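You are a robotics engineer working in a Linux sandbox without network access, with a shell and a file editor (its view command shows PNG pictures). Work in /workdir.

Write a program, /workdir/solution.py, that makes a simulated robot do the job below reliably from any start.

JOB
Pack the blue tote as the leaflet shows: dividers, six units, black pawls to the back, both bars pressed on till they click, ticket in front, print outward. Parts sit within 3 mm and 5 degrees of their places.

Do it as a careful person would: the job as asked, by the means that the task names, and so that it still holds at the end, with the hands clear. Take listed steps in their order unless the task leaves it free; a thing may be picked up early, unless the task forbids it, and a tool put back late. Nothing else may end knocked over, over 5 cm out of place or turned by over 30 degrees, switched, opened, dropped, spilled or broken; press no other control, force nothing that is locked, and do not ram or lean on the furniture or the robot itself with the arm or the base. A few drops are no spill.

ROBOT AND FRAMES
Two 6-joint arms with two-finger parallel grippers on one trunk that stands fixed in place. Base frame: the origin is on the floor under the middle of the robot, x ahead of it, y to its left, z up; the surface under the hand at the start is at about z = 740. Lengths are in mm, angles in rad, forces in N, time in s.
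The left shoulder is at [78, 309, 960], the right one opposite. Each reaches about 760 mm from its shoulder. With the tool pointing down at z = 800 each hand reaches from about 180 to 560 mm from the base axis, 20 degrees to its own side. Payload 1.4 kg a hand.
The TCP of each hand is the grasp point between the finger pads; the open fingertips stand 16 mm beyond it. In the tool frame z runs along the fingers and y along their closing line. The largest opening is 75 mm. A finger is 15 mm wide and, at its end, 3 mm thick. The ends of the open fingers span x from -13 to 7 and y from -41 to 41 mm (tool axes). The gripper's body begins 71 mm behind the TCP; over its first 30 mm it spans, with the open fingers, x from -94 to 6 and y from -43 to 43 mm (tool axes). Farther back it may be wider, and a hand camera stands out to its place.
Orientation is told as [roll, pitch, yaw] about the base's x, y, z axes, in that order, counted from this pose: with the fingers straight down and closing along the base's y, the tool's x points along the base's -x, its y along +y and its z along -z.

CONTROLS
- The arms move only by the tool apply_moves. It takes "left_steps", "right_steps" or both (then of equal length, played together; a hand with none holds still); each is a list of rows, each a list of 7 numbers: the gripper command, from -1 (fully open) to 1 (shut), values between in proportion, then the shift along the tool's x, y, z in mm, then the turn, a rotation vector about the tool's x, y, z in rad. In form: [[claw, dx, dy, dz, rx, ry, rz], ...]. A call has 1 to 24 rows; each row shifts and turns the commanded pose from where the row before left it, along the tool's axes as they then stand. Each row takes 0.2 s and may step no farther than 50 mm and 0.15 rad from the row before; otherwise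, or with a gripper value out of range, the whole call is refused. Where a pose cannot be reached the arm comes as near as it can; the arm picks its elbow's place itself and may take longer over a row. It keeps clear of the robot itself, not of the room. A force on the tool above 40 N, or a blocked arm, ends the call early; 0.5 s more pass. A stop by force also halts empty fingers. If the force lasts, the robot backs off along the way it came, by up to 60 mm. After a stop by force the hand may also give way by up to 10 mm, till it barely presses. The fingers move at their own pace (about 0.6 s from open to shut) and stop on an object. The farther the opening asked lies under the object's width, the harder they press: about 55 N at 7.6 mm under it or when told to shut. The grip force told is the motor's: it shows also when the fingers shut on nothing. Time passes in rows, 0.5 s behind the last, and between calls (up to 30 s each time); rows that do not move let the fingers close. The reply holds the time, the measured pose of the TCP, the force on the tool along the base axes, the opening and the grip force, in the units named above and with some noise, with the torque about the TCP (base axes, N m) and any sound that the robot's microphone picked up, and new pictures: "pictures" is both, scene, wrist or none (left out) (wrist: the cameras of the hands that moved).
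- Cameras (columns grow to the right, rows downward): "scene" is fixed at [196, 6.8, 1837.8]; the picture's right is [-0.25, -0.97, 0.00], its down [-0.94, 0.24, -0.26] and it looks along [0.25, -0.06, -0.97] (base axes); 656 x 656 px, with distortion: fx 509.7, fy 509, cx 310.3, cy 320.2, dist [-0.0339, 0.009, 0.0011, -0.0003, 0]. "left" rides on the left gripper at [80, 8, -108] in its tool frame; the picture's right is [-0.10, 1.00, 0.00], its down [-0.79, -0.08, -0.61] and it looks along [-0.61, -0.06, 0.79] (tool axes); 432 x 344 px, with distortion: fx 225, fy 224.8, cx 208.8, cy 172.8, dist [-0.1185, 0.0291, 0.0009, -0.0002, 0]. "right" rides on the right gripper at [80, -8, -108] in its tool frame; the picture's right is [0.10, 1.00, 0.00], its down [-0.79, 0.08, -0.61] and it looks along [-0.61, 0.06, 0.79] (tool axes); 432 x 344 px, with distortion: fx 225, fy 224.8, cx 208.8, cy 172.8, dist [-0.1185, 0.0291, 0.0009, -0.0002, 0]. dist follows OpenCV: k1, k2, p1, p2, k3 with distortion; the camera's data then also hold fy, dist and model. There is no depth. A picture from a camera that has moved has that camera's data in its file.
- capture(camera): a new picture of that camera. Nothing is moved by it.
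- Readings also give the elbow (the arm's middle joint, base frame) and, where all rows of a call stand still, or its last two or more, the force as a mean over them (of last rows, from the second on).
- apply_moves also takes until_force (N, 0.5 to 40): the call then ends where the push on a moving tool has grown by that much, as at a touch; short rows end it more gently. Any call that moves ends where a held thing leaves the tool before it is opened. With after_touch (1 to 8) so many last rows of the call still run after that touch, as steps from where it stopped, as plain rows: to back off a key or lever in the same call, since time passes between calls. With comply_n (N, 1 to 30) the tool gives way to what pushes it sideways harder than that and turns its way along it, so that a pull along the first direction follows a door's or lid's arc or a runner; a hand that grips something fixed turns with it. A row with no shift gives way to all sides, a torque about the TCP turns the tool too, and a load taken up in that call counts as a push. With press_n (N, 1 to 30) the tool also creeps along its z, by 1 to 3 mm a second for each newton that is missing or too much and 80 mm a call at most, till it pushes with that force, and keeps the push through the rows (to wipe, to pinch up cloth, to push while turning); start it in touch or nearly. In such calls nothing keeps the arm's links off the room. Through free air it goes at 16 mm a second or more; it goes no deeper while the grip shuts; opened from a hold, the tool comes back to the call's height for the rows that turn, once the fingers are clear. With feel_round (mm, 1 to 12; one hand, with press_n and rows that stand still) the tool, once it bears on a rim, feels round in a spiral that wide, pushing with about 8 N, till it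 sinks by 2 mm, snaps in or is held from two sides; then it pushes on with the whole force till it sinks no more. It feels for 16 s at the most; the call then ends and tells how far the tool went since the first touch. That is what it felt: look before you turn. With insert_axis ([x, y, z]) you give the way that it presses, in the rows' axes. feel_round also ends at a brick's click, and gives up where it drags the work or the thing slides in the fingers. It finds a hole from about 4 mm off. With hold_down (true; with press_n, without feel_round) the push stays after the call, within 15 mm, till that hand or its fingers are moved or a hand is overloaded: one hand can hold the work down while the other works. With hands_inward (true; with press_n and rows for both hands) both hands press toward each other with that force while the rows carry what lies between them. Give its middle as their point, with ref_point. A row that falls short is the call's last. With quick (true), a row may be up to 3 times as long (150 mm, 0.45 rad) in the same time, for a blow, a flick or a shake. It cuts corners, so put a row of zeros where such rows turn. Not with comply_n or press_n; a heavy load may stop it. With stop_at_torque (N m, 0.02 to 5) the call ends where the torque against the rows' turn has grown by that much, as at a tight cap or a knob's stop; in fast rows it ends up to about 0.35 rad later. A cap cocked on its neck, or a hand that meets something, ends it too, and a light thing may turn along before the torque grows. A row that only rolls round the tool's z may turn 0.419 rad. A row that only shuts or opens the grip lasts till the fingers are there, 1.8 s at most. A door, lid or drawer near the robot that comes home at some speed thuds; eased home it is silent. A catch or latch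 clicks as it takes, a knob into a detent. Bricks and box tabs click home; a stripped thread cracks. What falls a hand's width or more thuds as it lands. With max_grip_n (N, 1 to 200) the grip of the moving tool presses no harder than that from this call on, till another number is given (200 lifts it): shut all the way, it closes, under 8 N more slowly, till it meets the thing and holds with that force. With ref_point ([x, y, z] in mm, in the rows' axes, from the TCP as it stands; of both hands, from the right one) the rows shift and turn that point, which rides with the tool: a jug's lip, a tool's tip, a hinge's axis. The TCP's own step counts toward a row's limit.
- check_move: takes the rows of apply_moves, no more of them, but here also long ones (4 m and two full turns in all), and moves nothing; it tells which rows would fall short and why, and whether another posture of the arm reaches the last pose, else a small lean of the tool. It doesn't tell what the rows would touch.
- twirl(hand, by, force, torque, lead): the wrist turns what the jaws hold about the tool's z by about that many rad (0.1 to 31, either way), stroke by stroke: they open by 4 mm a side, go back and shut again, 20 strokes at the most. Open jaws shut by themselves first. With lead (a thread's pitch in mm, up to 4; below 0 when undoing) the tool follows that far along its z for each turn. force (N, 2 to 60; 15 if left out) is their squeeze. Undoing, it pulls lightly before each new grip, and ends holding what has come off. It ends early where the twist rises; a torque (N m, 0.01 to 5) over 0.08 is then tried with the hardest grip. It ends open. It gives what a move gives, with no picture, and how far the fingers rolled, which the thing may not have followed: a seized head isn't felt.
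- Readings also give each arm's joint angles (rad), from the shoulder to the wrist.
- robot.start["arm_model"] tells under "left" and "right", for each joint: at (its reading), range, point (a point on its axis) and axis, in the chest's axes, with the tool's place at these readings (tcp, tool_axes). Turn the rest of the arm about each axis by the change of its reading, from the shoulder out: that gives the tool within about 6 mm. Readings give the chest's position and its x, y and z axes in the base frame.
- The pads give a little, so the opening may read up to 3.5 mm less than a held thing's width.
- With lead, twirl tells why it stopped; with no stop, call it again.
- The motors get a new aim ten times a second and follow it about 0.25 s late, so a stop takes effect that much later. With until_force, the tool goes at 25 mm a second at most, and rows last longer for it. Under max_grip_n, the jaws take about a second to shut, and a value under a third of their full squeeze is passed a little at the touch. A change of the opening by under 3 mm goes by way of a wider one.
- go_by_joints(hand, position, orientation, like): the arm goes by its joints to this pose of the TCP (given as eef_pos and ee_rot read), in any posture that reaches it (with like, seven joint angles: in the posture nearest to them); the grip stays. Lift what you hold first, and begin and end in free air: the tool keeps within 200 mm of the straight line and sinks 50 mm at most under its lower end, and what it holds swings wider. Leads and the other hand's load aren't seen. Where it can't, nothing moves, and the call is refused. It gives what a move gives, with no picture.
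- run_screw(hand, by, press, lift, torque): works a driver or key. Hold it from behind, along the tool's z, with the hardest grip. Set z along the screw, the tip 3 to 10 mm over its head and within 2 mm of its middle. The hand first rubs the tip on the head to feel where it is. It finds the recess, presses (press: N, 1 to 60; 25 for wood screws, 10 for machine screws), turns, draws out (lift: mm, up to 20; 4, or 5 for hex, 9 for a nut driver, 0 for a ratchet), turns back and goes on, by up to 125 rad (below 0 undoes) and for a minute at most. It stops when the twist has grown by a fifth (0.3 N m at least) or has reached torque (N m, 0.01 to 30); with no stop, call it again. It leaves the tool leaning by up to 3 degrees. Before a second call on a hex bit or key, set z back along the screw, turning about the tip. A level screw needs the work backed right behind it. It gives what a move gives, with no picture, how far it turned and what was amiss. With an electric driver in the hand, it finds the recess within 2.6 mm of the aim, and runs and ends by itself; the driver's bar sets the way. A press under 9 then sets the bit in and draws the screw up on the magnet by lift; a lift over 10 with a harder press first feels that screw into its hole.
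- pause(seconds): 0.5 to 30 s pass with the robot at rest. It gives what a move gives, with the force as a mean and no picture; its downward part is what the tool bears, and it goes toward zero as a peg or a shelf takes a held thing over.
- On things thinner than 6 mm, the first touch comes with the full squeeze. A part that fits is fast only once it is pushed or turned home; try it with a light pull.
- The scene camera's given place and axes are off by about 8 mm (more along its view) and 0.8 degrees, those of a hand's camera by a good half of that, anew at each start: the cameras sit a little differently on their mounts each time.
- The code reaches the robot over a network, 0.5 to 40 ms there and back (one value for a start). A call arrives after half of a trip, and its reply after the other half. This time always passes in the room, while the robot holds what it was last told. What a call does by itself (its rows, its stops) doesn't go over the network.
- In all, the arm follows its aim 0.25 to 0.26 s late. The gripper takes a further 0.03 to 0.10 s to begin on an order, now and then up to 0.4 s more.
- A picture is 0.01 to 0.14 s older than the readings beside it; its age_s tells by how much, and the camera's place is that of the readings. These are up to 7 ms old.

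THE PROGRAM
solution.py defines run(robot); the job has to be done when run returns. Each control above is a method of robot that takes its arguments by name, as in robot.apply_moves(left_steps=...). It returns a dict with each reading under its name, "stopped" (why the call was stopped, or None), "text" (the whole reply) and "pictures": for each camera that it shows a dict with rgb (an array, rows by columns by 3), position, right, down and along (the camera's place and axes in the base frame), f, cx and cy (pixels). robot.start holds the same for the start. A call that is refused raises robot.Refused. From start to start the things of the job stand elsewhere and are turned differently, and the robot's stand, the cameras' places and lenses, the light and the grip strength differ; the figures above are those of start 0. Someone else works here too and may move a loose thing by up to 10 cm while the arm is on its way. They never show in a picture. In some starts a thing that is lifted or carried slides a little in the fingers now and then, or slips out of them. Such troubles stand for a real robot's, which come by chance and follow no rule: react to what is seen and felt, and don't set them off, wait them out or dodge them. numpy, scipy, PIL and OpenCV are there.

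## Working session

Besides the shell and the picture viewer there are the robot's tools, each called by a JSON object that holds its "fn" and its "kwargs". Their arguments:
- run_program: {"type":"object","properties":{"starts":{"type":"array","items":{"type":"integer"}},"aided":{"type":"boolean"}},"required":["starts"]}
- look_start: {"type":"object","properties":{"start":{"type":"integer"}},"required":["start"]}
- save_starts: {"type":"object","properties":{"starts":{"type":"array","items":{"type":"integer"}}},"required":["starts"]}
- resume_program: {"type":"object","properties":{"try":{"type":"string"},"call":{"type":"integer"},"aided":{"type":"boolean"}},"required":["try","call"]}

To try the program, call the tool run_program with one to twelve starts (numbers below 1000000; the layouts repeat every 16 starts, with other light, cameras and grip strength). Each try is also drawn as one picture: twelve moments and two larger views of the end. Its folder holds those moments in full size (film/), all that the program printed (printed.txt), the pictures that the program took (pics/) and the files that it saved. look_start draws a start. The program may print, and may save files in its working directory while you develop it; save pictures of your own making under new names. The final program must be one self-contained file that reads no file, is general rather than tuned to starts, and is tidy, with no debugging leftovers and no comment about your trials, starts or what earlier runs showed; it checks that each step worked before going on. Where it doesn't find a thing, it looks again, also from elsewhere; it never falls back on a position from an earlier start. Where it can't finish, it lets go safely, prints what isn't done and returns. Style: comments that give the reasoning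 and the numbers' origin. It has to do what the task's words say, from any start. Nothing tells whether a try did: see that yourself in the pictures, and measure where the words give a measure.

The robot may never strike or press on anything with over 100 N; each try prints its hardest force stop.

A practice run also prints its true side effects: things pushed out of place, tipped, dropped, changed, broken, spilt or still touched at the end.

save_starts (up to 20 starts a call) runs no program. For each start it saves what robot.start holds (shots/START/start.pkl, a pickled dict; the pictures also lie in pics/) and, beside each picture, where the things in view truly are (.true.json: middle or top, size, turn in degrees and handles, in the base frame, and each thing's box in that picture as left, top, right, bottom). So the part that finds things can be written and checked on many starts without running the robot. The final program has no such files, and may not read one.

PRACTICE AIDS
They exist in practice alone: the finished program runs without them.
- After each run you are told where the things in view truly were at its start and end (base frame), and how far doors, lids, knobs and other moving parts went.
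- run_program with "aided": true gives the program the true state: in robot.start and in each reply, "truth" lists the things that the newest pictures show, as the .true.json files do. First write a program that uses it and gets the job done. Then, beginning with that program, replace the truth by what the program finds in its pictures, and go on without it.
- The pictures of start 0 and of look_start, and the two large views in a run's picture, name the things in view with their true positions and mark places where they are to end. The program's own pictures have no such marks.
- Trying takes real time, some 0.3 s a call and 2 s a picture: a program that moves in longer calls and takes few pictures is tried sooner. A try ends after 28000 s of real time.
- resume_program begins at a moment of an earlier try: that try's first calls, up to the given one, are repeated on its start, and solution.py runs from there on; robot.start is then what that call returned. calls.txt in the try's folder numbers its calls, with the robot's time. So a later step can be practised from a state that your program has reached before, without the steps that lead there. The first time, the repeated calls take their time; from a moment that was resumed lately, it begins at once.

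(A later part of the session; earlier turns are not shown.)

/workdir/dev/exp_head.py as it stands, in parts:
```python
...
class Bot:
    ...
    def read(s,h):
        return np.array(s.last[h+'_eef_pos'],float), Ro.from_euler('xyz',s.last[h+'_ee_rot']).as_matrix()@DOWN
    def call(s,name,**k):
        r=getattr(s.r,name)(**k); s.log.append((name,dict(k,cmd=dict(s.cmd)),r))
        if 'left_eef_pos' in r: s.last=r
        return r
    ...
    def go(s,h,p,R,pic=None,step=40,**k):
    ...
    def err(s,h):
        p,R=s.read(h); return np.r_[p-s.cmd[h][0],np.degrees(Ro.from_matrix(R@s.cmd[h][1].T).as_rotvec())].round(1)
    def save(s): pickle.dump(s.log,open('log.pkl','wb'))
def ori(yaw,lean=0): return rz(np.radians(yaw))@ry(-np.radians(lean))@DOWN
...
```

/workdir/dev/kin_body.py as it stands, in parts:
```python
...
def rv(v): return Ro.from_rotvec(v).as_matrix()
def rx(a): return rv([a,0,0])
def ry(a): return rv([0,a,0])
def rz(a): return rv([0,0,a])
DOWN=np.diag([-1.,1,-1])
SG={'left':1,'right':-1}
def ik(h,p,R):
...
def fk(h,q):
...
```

View /workdir/v/a.png

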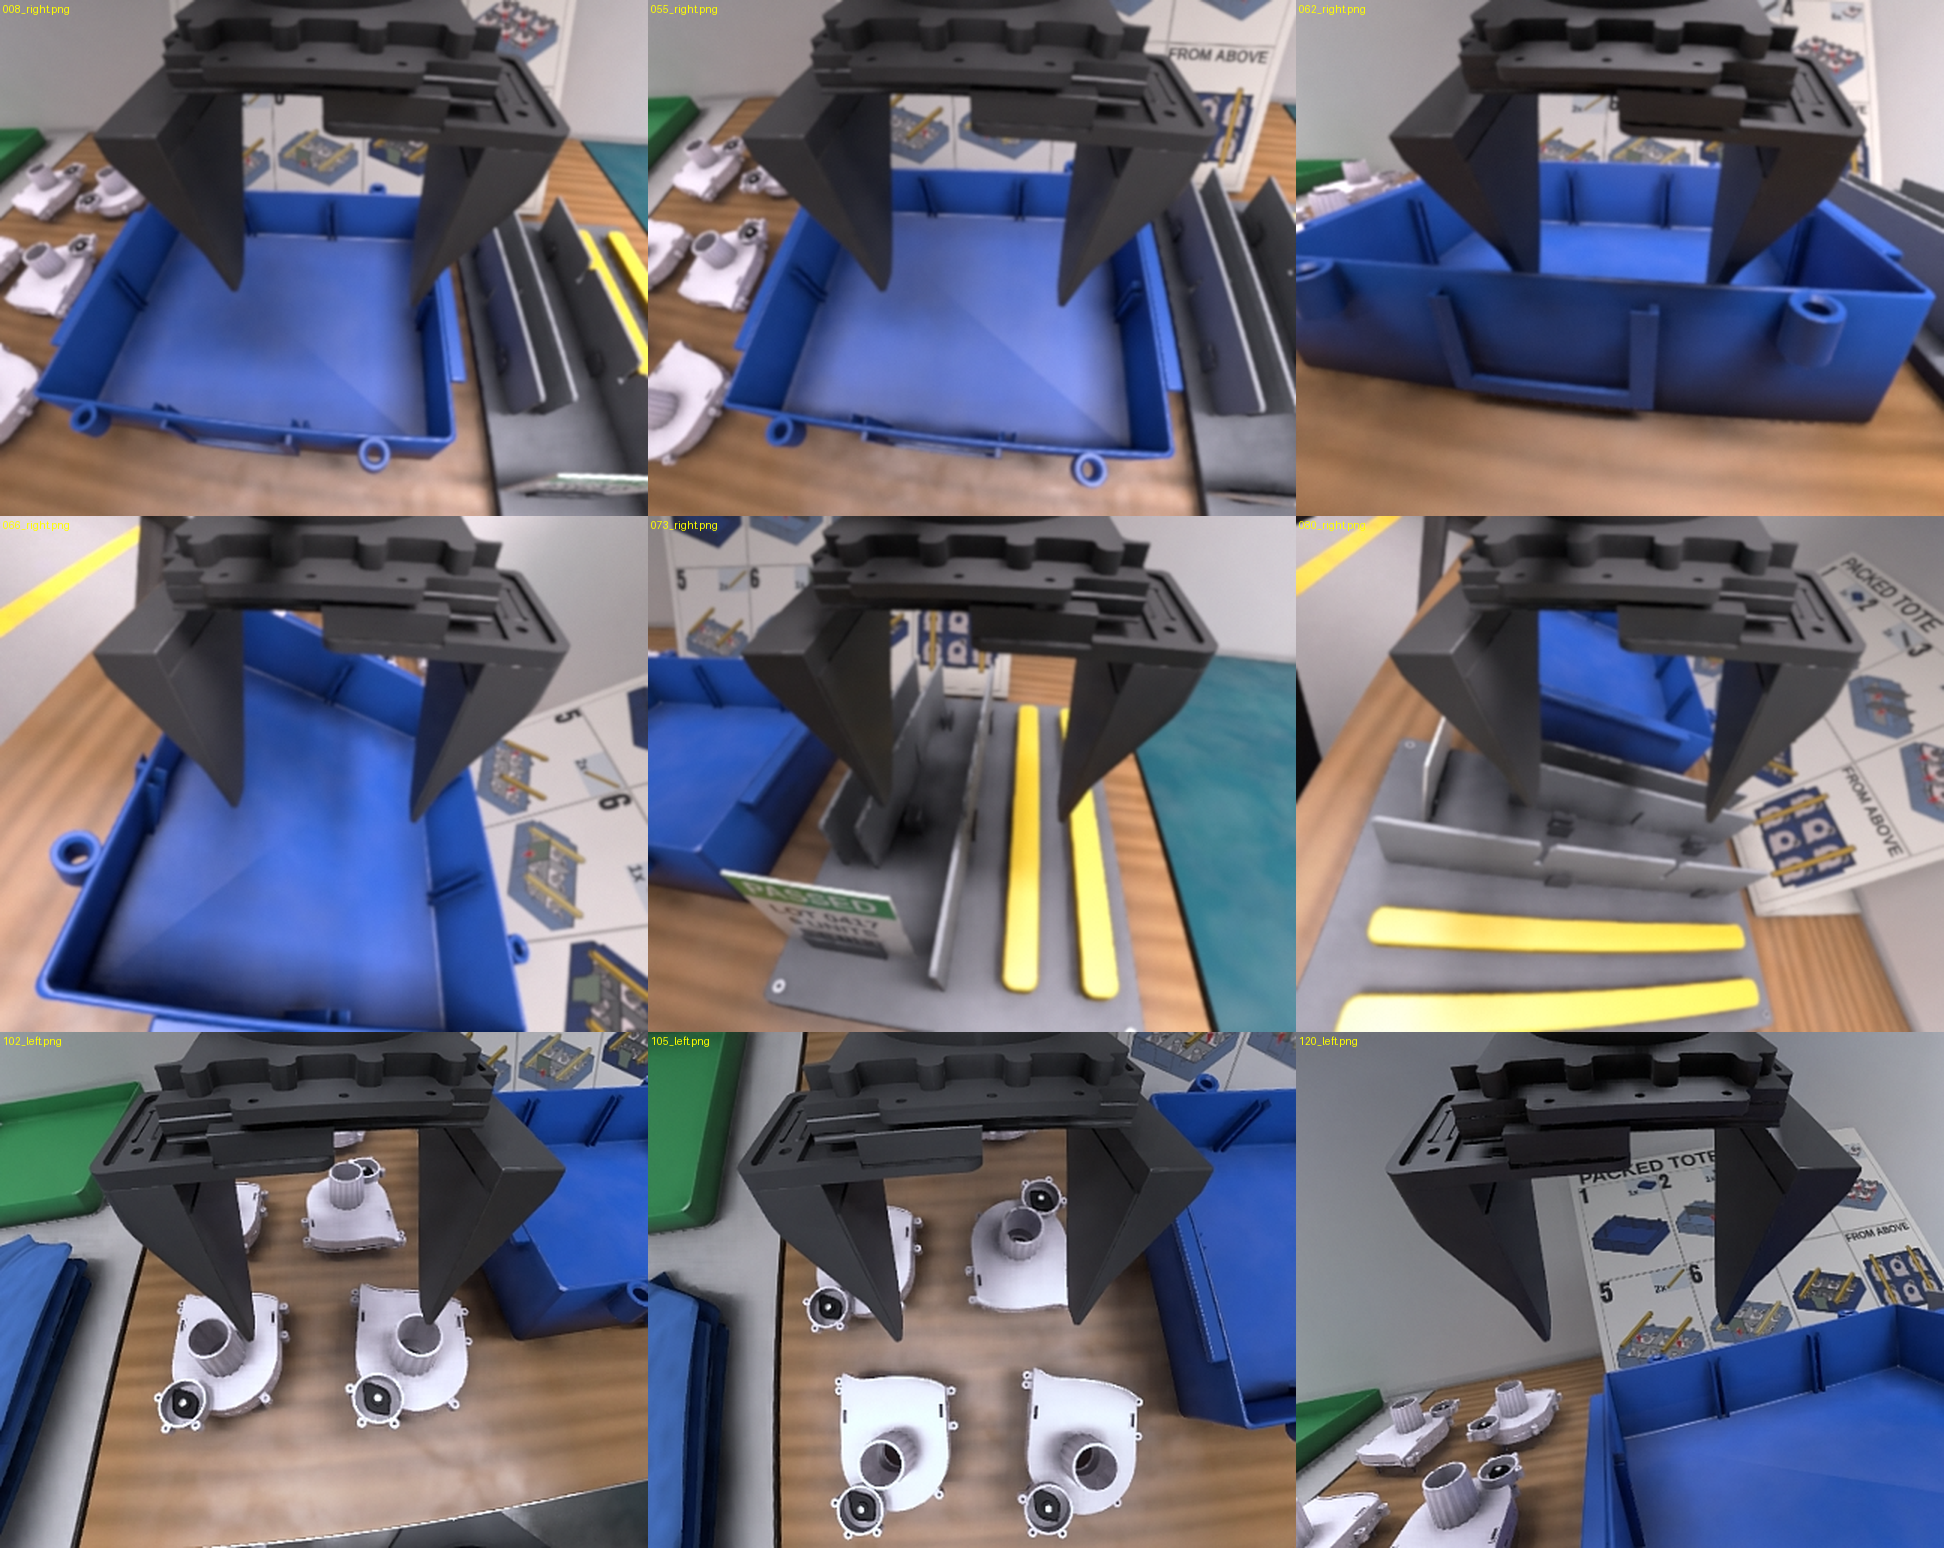

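```bash
cd /workdir; cat > dev/e2.py <<'E'
def run(robot):
    b=Bot(robot)
    h='right'
    def q(h): return np.array(b.last[h+'_joint angles'])[[0,1,3,4,5,6]]
    def qe(h): return ik(h,*b.read(h))[0]-ik(h,*b.cmd[h])[0]
    try:
        r=robot.check_move(right_steps=[[-1,0,0,0,0,0,0],[-1,-900,0,0,0,0,0]]); print(r)
        for h,p in (('left',[300,400,1000]),('right',[420,-150,950])):
            p=np.array(p,float);R=ori(0)
            r=b.call('go_by_joints',hand=h,position=list(p),orientation=[0,0,0]); b.cmd[h]=(p,R); print(b.err(h),qe(h)*1000,[x for x in r['text'].split('\n') if not x.startswith(('left_','right_','chest'))])
        q0=ik(h,p,R)[0]
        for j in range(6):
            o=[]
            for d in [10,20,30,40,50,40,30,20,10,0,-10,-20,-30,-40,-50,-25,0]:
                qq=q0.copy(); qq[j]+=d/1000
                b.go(h,*fk(h,qq)); o.append(qe(h)*1000)
            print('joint',j); o=np.array(o); print(o[:,j].round(1)); print('  others range',np.ptp(o,axis=0).round(1))
        for amp in (30,20):
          for k in range(2):
            rows=[]
            qq=q0+np.array([1,-1,1,1,-1,1])*.1*(1-2*k); b.go(h,*fk(h,qq)); b.go(h,*fk(h,q0)); print('plain',qe(h)*1000)
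            b.call('pause',seconds=2); print('pause',qe(h)*1000)
            for i in range(10):
                qq=q0+np.ones(6)*amp/1000*(1-(i+1)/10)*(-1)**i
                for rep in range(2):
                    P=fk(h,qq); rows+=b.rows(h,*P); b.cmd[h]=P
            b.call('apply_moves',right_steps=rows); print('dither',qe(h)*1000,b.err(h))
    finally: b.save()
E
cat dev/kin_body.py dev/exp_head.py dev/e2.py > solution.py
```

```text
(no output)
```

{"fn": "run_program", "kwargs": {"starts": [2]}}

```text
start 2: the program ran to its end; ended at 115 s after 121 calls; force stops 0; side effects: none; picture: runs/004_start2/film.png
truly, at the start (base frame, mm): long divider middle [440.0, -303.0, 777.0], turned 0.0 degrees; short divider middle [475.0, -227.0, 777.0], turned 0.0 degrees; short divider middle [475.0, -250.0, 777.0], turned -1.0 degrees; finished ratchet unit middle [341.0, 177.0, 767.0], turned -12.0 degrees; finished ratchet unit middle [354.0, 287.0, 767.0], turned -1.0 degrees; finished ratchet unit middle [470.0, 197.0, 767.0], turned -179.0 degrees; finished ratchet unit middle [472.0, 302.0, 767.0], turned -4.0 degrees; finished ratchet unit middle [604.0, 193.0, 767.0], turned -3.0 degrees; finished ratchet unit middle [605.0, 304.0, 767.0], turned 168.0 degrees; lot ticket middle [328.0, -248.0, 789.0], turned -90.0 degrees; yellow stacking bar middle [440.0, -341.0, 753.0], turned -90.0 degrees; yellow stacking bar middle [440.0, -381.0, 753.0], turned -90.0 degrees; blue tote middle [452.0, -35.0, 772.0], turned -90.0 degrees; leaflet middle [697.0, -107.0, 873.0], turned -89.0 degrees; folded blue t-shirt middle [319.0, 553.0, 769.0], turned -89.0 degrees
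truly, at the end (base frame, mm): long divider middle [440.0, -303.0, 777.0], turned 0.0 degrees; short divider middle [475.0, -227.0, 777.0], turned 0.0 degrees; short divider middle [475.0, -250.0, 777.0], turned -1.0 degrees; finished ratchet unit middle [341.0, 177.0, 767.0], turned -12.0 degrees; finished ratchet unit middle [354.0, 287.0, 767.0], turned -1.0 degrees; finished ratchet unit middle [470.0, 197.0, 767.0], turned -179.0 degrees; finished ratchet unit middle [472.0, 302.0, 767.0], turned -4.0 degrees; finished ratchet unit middle [604.0, 193.0, 767.0], turned -3.0 degrees; finished ratchet unit middle [605.0, 304.0, 767.0], turned 168.0 degrees; lot ticket middle [328.0, -248.0, 789.0], turned -90.0 degrees; yellow stacking bar middle [440.0, -341.0, 753.0], turned -90.0 degrees; yellow stacking bar middle [440.0, -381.0, 753.0], turned -90.0 degrees; blue tote middle [452.0, -35.0, 772.0], turned -90.0 degrees; folded blue t-shirt middle [319.0, 553.0, 769.0], turned -89.0 degrees; folded blue t-shirt middle [326.0, 556.0, 749.0], turned -91.0 degrees; leaflet middle [697.0, -107.0, 873.0], turned -89.0 degrees
{'stopped': None, 'text': 'right hand would fall short: row 2 (row 2: joint 4 at its end (1 is at the shoulder); short by 786.0 mm and 0.0 rad; no clear posture reaches the last pose from here)', 'right hand would fall short': 'row 2 (row 2: joint 4 at its end (1 is at the shoulder); short by 786.0 mm and 0.0 rad; no clear posture reaches the last pose from here)', 'pictures': {}}
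[ 3.3 -1.2 -8.9 -0.3  0.5  2.4] [  0.37  20.    14.41 -24.34  -2.16  42.38] ['clock: 1.4']
[ 1.4  2.2 -0.1  0.6 -1.1 -1.6] [ -0.2  -17.73  26.15 -30.15  -3.1   27.73] ['clock: 2.4']
joint 0
[-7.2 -4.9 -4.2 -7.7 -7.5  1.5  7.3 10.3  9.4 10.1  8.9  5.9  9.8  4.7  9.1 -9.7 -5.3]
  others range [20.   8.3 20.3 13.9  1.7  7.2]
joint 1
[-17.5 -19.8 -20.6 -24.2 -20.8 -10.8  -0.6   7.   16.3  28.1  37.4  37.7  35.9  43.3  43.   18.7  -4.2]
  others range [ 2.  67.4  6.5  6.8  3.5  3.4]
joint 2
[ -4.4 -13.6 -17.3 -16.8 -20.6  -7.8   0.6  10.3  12.4  11.6  10.3   7.3   9.6  19.4  17.4  -3.2 -14.1]
  others range [ 1.7  7.3 40.   6.2  2.7  2.1]
joint 3
[-12.2 -19.5 -17.6 -20.7 -19.1  -5.8   1.8  11.8  21.8  24.5  24.3  27.3  29.6  24.4  31.    2.9 -16.5]
  others range [ 1.4  4.   6.  51.8  1.6  2.5]
joint 4
[ -9.4 -15.9 -19.  -16.  -17.6  -8.4   0.9   9.1  15.9  20.5  17.5  17.6  20.   17.   17.2  -7.1 -20.8]
  others range [ 2.3  5.1  7.5 14.2 41.2  2.5]
joint 5
[ -1.4  -9.5 -14.5 -22.2 -20.   -8.6  -0.8   9.5  16.6  16.   14.   14.7  14.3  15.5  14.3 -12.  -19.1]
  others range [ 2.3  3.2  6.7  3.2  5.5 38.8]
plain [  2.24 -10.3    2.56  28.22 -13.48  21.17]
pause [  1.26  -7.78  -1.33  26.85 -12.3   17.2 ]
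dither [ 0.53 13.41 -7.27  5.91  0.88 -1.49] [ 0.   0.  -3.2 -0.3  0.6  0.1]
plain [  1.25  30.05  -3.91 -33.18  19.38 -21.71]
pause [  1.68  24.56  -3.11 -27.5   12.78 -12.3 ]
dither [-0.03 15.44 -6.83  1.81 -0.67 -0.05] [ 0.8  0.4 -4.2 -0.2  0.6  0. ]
plain [ -0.28 -15.85  23.51  13.31 -17.82  15.65]
pause [  0.85 -15.88  22.58   9.23 -11.51  12.8 ]
dither [ 0.57  1.14 -1.96  4.56 -1.4   2.56] [-0.8  0.3  0.2  0.   0.2 -0.1]
plain [  0.17  40.38 -29.16 -18.2   22.54 -20.77]
pause [  1.55  36.68 -29.84  -5.49  18.63 -12.39]
dither [-1.52 19.1  -9.44  4.84  7.4   1.47] [ 1.3 -1.4 -5.  -0.7  0.6 -0.2]
```

```bash
cd /workdir; cat > dev/exp_head.py <<'E'
import pickle, os, time
def ok(h,p,R,Dmax=505):
    q,D=ik(h,np.array(p,float),R)
    return D<Dmax and abs(q[3])<1.5 and abs(q[5])<2.03 and abs(q[4]-1.57)<1.5 and q[2]<3.0
class Bot:
    def __init__(s,robot):
        s.r=robot; s.log=[('start',{},robot.start)]; s.last=robot.start
        s.cmd={h:s.read(h) for h in SG}; s.g={h:-1. for h in SG}
    def read(s,h):
        return np.array(s.last[h+'_eef_pos'],float), Ro.from_euler('xyz',s.last[h+'_ee_rot']).as_matrix()@DOWN
    def call(s,name,**k):
        r=getattr(s.r,name)(**k)
        if 'left_eef_pos' in r: s.last=r
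        s.log.append((name,dict(k,cmd=dict(s.cmd),last={a:b for a,b in s.last.items() if a!='pictures'}),r))
        return r
    def home(s,h,p,R):
        s.cmd[h]=(np.array(p,float),R)
        s.call('go_by_joints',hand=h,position=[float(x) for x in p],orientation=[float(x) for x in Ro.from_matrix(R@DOWN).as_euler('xyz')])
    def rows(s,h,p,R,step=40,astep=.12):
        p0,R0=s.cmd[h]; w=Ro.from_matrix(R0.T@R).as_rotvec()
        n=int(max(1,np.ceil(np.linalg.norm(p-p0)/step),np.ceil(np.linalg.norm(w)/astep)))
        out=[]
        for i in range(n):
            Ri=R0@rv(w*i/n); out.append([s.g[h],*(Ri.T@(p-p0)/n),*(w/n)])
        s.cmd[h]=(p,R)
        return [[float(x) for x in r] for r in out]
    def play(s,h,rows,**k):
        for i in range(0,len(rows),24):
            r=s.call('apply_moves',**{h+'_steps':rows[i:i+24]},**k)
            if 'commanded pose is now' in r['text']: s.cmd[h]=s.read(h)
            if r['stopped'] or 'out of reach' in r['text']: print('!!',r['stopped'],s.extra()); break
        return r
    def extra(s): return [x for x in s.last['text'].split('\n') if not x.startswith(('left_','right_','chest','clock','left joints','right joints'))]
    def go(s,h,p,R,step=40,**k):
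        return s.play(h,s.rows(h,np.array(p,float),R,step),**k)
    def goj(s,h,p,R,**k):
        q0=ik(h,*s.cmd[h])[0]; q1=ik(h,np.array(p,float),R)[0]
        n=int(np.ceil(np.abs(q1-q0).max()/.07))+1; rows=[]
        for i in range(n): rows+=s.rows(h,*fk(h,q0+(q1-q0)*(i+1)/n),step=49,astep=.149)
        return s.play(h,rows,**k)
    def pic(s,*cams):
        s.call('pause',seconds=.5)
        for c in cams: s.call('capture',camera=c)
    def err(s,h):
        p,R=s.read(h); return np.r_[p-s.cmd[h][0],np.degrees(Ro.from_matrix(R@s.cmd[h][1].T).as_rotvec())].round(1)
    def save(s): pickle.dump(s.log,open('log.pkl','wb'))
def ori(yaw,lean=0,side=0): return rz(np.radians(yaw))@ry(-np.radians(lean))@rx(np.radians(side))@DOWN
np.set_printoptions(precision=2,suppress=True,linewidth=160)
E
cat > dev/e3.py <<'E'
def run(robot):
    b=Bot(robot); rng=np.random.default_rng(1)
    tr={t['name']:np.array(t['centre']) for t in robot.start['truth']}
    T=tr['long divider']+[12,268,-37]
    try:
        for h in SG: b.home(h,[250,480*SG[h],1000],ori(0))
        b.pic('scene')
        for h,n,ctr in (('right',22,T+[-20,0,50]),('right',12,T+[-30,-260,30]),('left',22,T+[-20,0,50]),('left',12,T+[0,270,30])):
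            poses=[]
            while len(poses)<n:
                R=ori(rng.uniform(-110,110),rng.uniform(-30,30),rng.uniform(-15,15))
                c=ctr+[rng.uniform(-70,70),rng.uniform(-80,80),0]
                ray=R@np.array([-.36,0,.93]); cam=c-ray*rng.uniform(190,330); p=cam-R@[80,0,-108]
                body=p+R@[-94,0,-90]
                if ok(h,p,R,495) and p[2]>868 and cam[2]>890 and body[0]<T[0]+100+.5*(body[2]-740) and p[0]>230 and body[2]>890: poses.append((p,R))
            poses.sort(key=lambda x:ik(h,*x)[0][5])
            for p,R in poses:
                b.goj(h,p,R); b.pic(h)
            b.goj(h,[300,480*SG[h],1000],ori(0))
    finally: b.save()
E
cat dev/kin_body.py dev/exp_head.py dev/e3.py > solution.py
```

```text
(no output)
```

{"fn": "run_program", "kwargs": {"starts": [1,12,6], "aided": true}}

```text
start 1: the program ran to its end; ended at 272 s after 216 calls; force stops 0; side effects: none; picture: runs/005_start1/film.png
truly, at the start (base frame, mm): long divider middle [440.0, -253.0, 777.0], turned 0.0 degrees; short divider middle [475.0, -177.0, 777.0], turned 0.0 degrees; short divider middle [458.0, -218.0, 777.0], turned -4.0 degrees; finished ratchet unit middle [338.0, 230.0, 767.0], turned -3.0 degrees; finished ratchet unit middle [352.0, 337.0, 767.0], turned -3.0 degrees; finished ratchet unit middle [450.0, 239.0, 767.0], turned -174.0 degrees; finished ratchet unit middle [467.0, 365.0, 767.0], turned 8.0 degrees; finished ratchet unit middle [603.0, 241.0, 767.0], turned 3.0 degrees; finished ratchet unit middle [661.0, 352.0, 767.0], turned 163.0 degrees; lot ticket middle [328.0, -198.0, 789.0], turned -90.0 degrees; yellow stacking bar middle [440.0, -291.0, 753.0], turned -90.0 degrees; yellow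 stacking bar middle [440.0, -331.0, 753.0], turned -90.0 degrees; blue tote middle [452.0, 15.0, 772.0], turned -90.0 degrees; folded blue t-shirt middle [318.0, 603.0, 769.0], turned -89.0 degrees; folded blue t-shirt middle [325.0, 606.0, 749.0], turned -91.0 degrees; leaflet middle [695.0, -29.0, 873.0], turned -91.0 degrees
truly, at the end (base frame, mm): long divider middle [440.0, -253.0, 777.0], turned 0.0 degrees; short divider middle [475.0, -177.0, 777.0], turned 0.0 degrees; short divider middle [458.0, -218.0, 777.0], turned -4.0 degrees; finished ratchet unit middle [338.0, 230.0, 767.0], turned -3.0 degrees; finished ratchet unit middle [352.0, 337.0, 767.0], turned -3.0 degrees; finished ratchet unit middle [450.0, 239.0, 767.0], turned -174.0 degrees; finished ratchet unit middle [467.0, 365.0, 767.0], turned 8.0 degrees; finished ratchet unit middle [603.0, 241.0, 767.0], turned 3.0 degrees; finished ratchet unit middle [661.0, 352.0, 767.0], turned 163.0 degrees; lot ticket middle [328.0, -198.0, 789.0], turned -90.0 degrees; yellow stacking bar middle [440.0, -291.0, 753.0], turned -90.0 degrees; yellow stacking bar middle [440.0, -331.0, 753.0], turned -90.0 degrees; folded blue t-shirt middle [318.0, 603.0, 769.0], turned -89.0 degrees; folded blue t-shirt middle [325.0, 606.0, 749.0], turned -91.0 degrees; jack board middle [304.0, -717.0, 755.0], turned -90.0 degrees; jack board middle [370.0, -717.0, 755.0], turned -90.0 degrees

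start 12: the program ran to its end; ended at 269 s after 216 calls; force stops 0; side effects: none; picture: runs/005_start12/film.png
truly, at the start (base frame, mm): long divider middle [440.0, -253.0, 777.0], turned 0.0 degrees; short divider middle [467.0, -188.0, 777.0], turned -4.0 degrees; short divider middle [475.0, -215.0, 777.0], turned 0.0 degrees; finished ratchet unit middle [335.0, 234.0, 767.0], turned 15.0 degrees; finished ratchet unit middle [333.0, 351.0, 767.0], turned 3.0 degrees; finished ratchet unit middle [472.0, 226.0, 767.0], turned -173.0 degrees; finished ratchet unit middle [463.0, 363.0, 767.0], turned 5.0 degrees; finished ratchet unit middle [587.0, 237.0, 767.0], turned 0.0 degrees; finished ratchet unit middle [619.0, 344.0, 767.0], turned -178.0 degrees; lot ticket middle [328.0, -198.0, 789.0], turned -90.0 degrees; yellow stacking bar middle [440.0, -291.0, 753.0], turned -90.0 degrees; yellow stacking bar middle [440.0, -331.0, 753.0], turned -90.0 degrees; blue tote middle [452.0, 15.0, 772.0], turned -90.0 degrees; folded blue t-shirt middle [318.0, 603.0, 769.0], turned -89.0 degrees; folded blue t-shirt middle [325.0, 606.0, 749.0], turned -91.0 degrees; leaflet middle [692.0, -25.0, 873.0], turned -90.0 degrees
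truly, at the end (base frame, mm): long divider middle [440.0, -253.0, 777.0], turned 0.0 degrees; short divider middle [467.0, -188.0, 777.0], turned -4.0 degrees; short divider middle [475.0, -215.0, 777.0], turned 0.0 degrees; finished ratchet unit middle [335.0, 234.0, 767.0], turned 15.0 degrees; finished ratchet unit middle [333.0, 351.0, 767.0], turned 3.0 degrees; finished ratchet unit middle [472.0, 226.0, 767.0], turned -173.0 degrees; finished ratchet unit middle [463.0, 363.0, 767.0], turned 5.0 degrees; finished ratchet unit middle [587.0, 237.0, 767.0], turned 0.0 degrees; finished ratchet unit middle [619.0, 344.0, 767.0], turned -178.0 degrees; lot ticket middle [328.0, -198.0, 789.0], turned -90.0 degrees; yellow stacking bar middle [440.0, -291.0, 753.0], turned -90.0 degrees; yellow stacking bar middle [440.0, -331.0, 753.0], turned -90.0 degrees; folded blue t-shirt middle [318.0, 603.0, 769.0], turned -89.0 degrees; folded blue t-shirt middle [325.0, 606.0, 749.0], turned -91.0 degrees; jack board middle [304.0, -717.0, 755.0], turned -90.0 degrees; jack board middle [370.0, -717.0, 755.0], turned -90.0 degrees

start 6: the program ran to its end; ended at 259 s after 216 calls; force stops 0; side effects: none; picture: runs/005_start6/film.png
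truly, at the start (base frame, mm): long divider middle [490.0, -303.0, 777.0], turned 0.0 degrees; short divider middle [525.0, -227.0, 777.0], turned 0.0 degrees; short divider middle [506.0, -253.0, 777.0], turned -1.0 degrees; finished ratchet unit middle [402.0, 175.0, 767.0], turned -1.0 degrees; finished ratchet unit middle [382.0, 287.0, 767.0], turned 12.0 degrees; finished ratchet unit middle [516.0, 180.0, 767.0], turned -178.0 degrees; finished ratchet unit middle [518.0, 298.0, 767.0], turned 5.0 degrees; finished ratchet unit middle [650.0, 194.0, 767.0], turned 5.0 degrees; finished ratchet unit middle [676.0, 306.0, 767.0], turned 165.0 degrees; lot ticket middle [378.0, -248.0, 789.0], turned -90.0 degrees; yellow stacking bar middle [490.0, -341.0, 753.0], turned -90.0 degrees; yellow stacking bar middle [490.0, -381.0, 753.0], turned -90.0 degrees; folded blue t-shirt middle [369.0, 553.0, 769.0], turned -89.0 degrees; folded blue t-shirt middle [376.0, 556.0, 749.0], turned -91.0 degrees; jack board middle [354.0, -767.0, 755.0], turned -90.0 degrees; jack board middle [420.0, -767.0, 755.0], turned -90.0 degrees
truly, at the end (base frame, mm): long divider middle [490.0, -303.0, 777.0], turned 0.0 degrees; short divider middle [525.0, -227.0, 777.0], turned 0.0 degrees; short divider middle [506.0, -253.0, 777.0], turned -1.0 degrees; finished ratchet unit middle [402.0, 175.0, 767.0], turned -1.0 degrees; finished ratchet unit middle [382.0, 287.0, 767.0], turned 12.0 degrees; finished ratchet unit middle [516.0, 180.0, 767.0], turned -178.0 degrees; finished ratchet unit middle [518.0, 298.0, 767.0], turned 5.0 degrees; finished ratchet unit middle [650.0, 194.0, 767.0], turned 5.0 degrees; finished ratchet unit middle [676.0, 306.0, 767.0],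 turned 165.0 degrees; lot ticket middle [378.0, -248.0, 789.0], turned -90.0 degrees; yellow stacking bar middle [490.0, -341.0, 753.0], turned -90.0 degrees; yellow stacking bar middle [490.0, -381.0, 753.0], turned -90.0 degrees; folded blue t-shirt middle [369.0, 553.0, 769.0], turned -89.0 degrees; folded blue t-shirt middle [376.0, 556.0, 749.0], turned -91.0 degrees; jack board middle [354.0, -767.0, 755.0], turned -90.0 degrees; jack board middle [420.0, -767.0, 755.0], turned -90.0 degrees
```

```bash
ls /workdir/runs
```

```text
002_start2
003_start2
004_start2
005_start1
005_start12
005_start6
```

```bash
cd /workdir; cat > dev/data.py <<'E'
import pickle, numpy as np, cv2
from kin import *
np.set_printoptions(precision=2,suppress=True,linewidth=170)
def views(run):
    L=pickle.load(open(f'/workdir/runs/{run}/log.pkl','rb')); out=[]
    for n,k,r in L:
        if n=='capture':
            c=k['camera']; p=dict(r['pictures'][c]); p['cam']=c; p['last']=k['last']; p['cmd']=k['cmd']; p['truth']=r.get('truth'); out.append(p)
    return out,L[0][2]
def sheet(ims,out='/workdir/v/a.png',cols=3,sc=1.0,labels=None):
    ims=[cv2.resize(i,None,fx=sc,fy=sc,interpolation=cv2.INTER_CUBIC) if sc!=1 else i.copy() for i in ims]
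    h=max(i.shape[0] for i in ims); w=max(i.shape[1] for i in ims); rows=(len(ims)+cols-1)//cols
    W=np.zeros((rows*h,cols*w,3),np.uint8)
    for k,i in enumerate(ims):
        i=np.ascontiguousarray(i)
        if labels: cv2.putText(i,str(labels[k]),(3,14),0,.5,(255,255,0),1)
        W[k//cols*h:k//cols*h+i.shape[0],k%cols*w:k%cols*w+i.shape[1]]=i
    cv2.imwrite(out,W[...,::-1])
E
cd dev; python3 -c "
from data import *
for run in ('005_start1','005_start12','005_start6'):
    V,s=views(run)
    for c in ('right','left'):
        print(run,c,np.mean([cv2.Laplacian(cv2.GaussianBlur(v['rgb'][...,1].astype(np.float32),(0,0),.7),cv2.CV_32F).std() for v in V if v['cam']==c]),np.mean([v['rgb'].mean() for v in V if v['cam']==c]))
V,s=views('005_start1')
sheet([v['rgb'][::-1,::-1] for v in V[1:35:2]+V[35:69:3]][:28],cols=7,sc=.62,labels=(list(range(1,35,2))+list(range(35,69,3)))[:28])
"
```

```text
005_start1 right 8.946586 106.76238143567073
005_start1 left 9.931773 94.99836304434565
005_start12 right 9.553684 122.22905787934253
005_start12 left 13.103835 124.34287382992603
005_start6 right 10.558902 104.45328465150055
005_start6 left 6.187134 107.31898310438517
```

View /workdir/v/a.png

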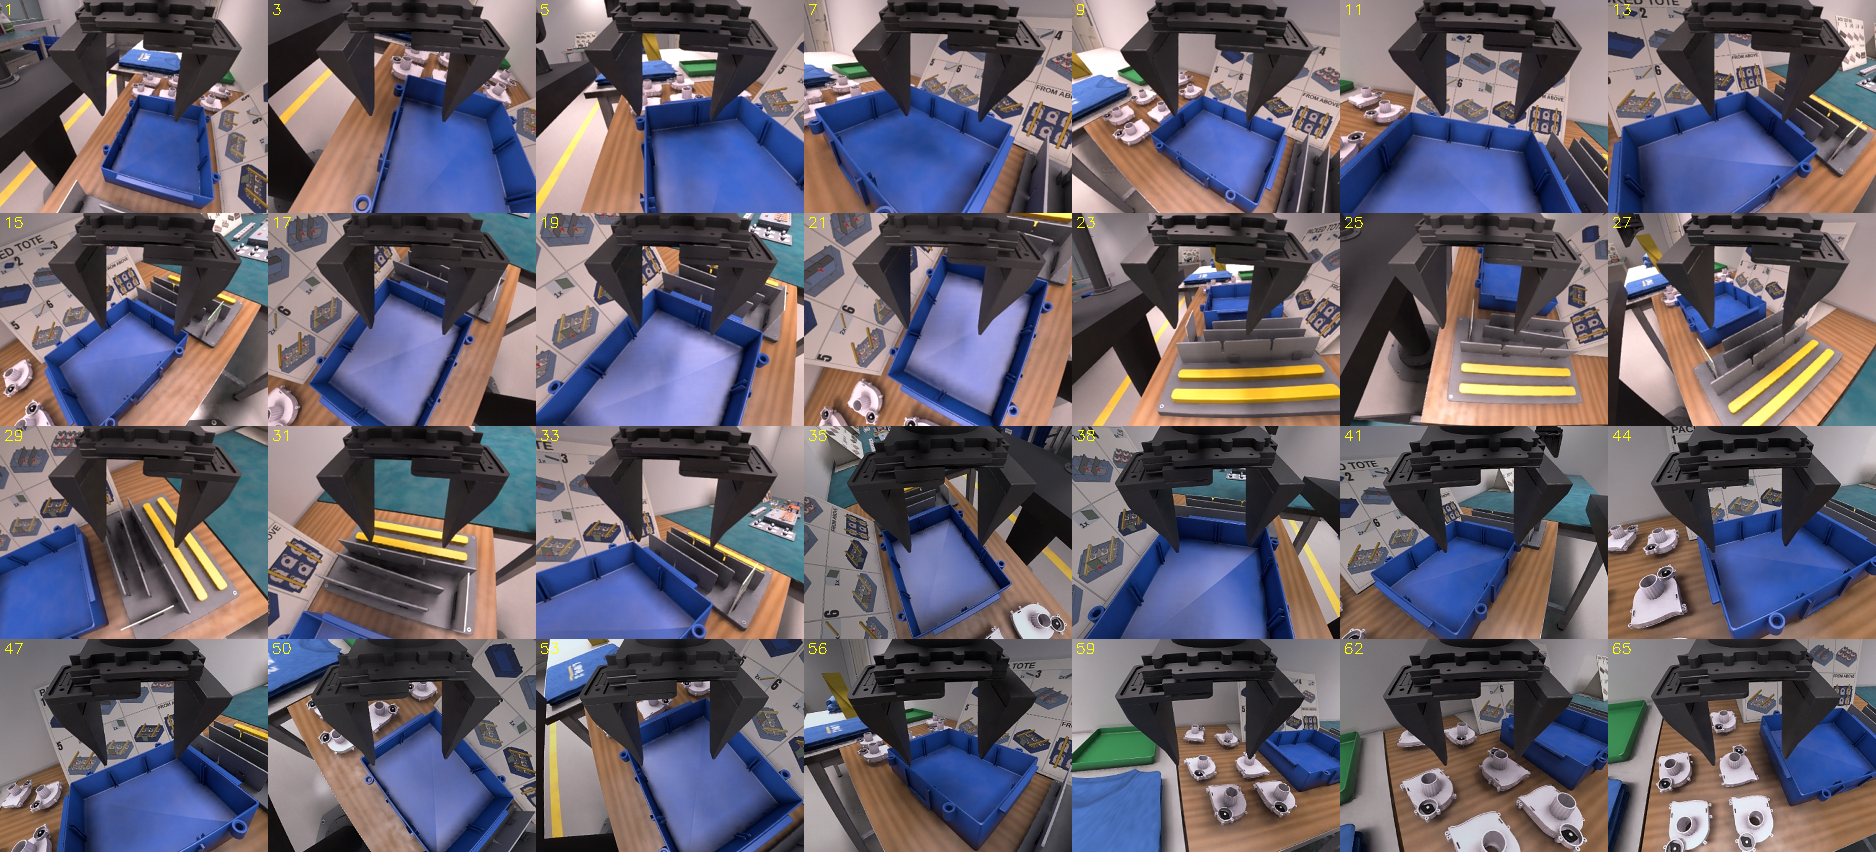

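```bash
cd /workdir/dev; python3 -c "
from data import *
V,s=views('005_start12')
sheet([V[i]['rgb'][::-1,::-1][130:] for i in (44,56,47,53)],cols=2,sc=2.25)
"
```

```text
(no output)
```

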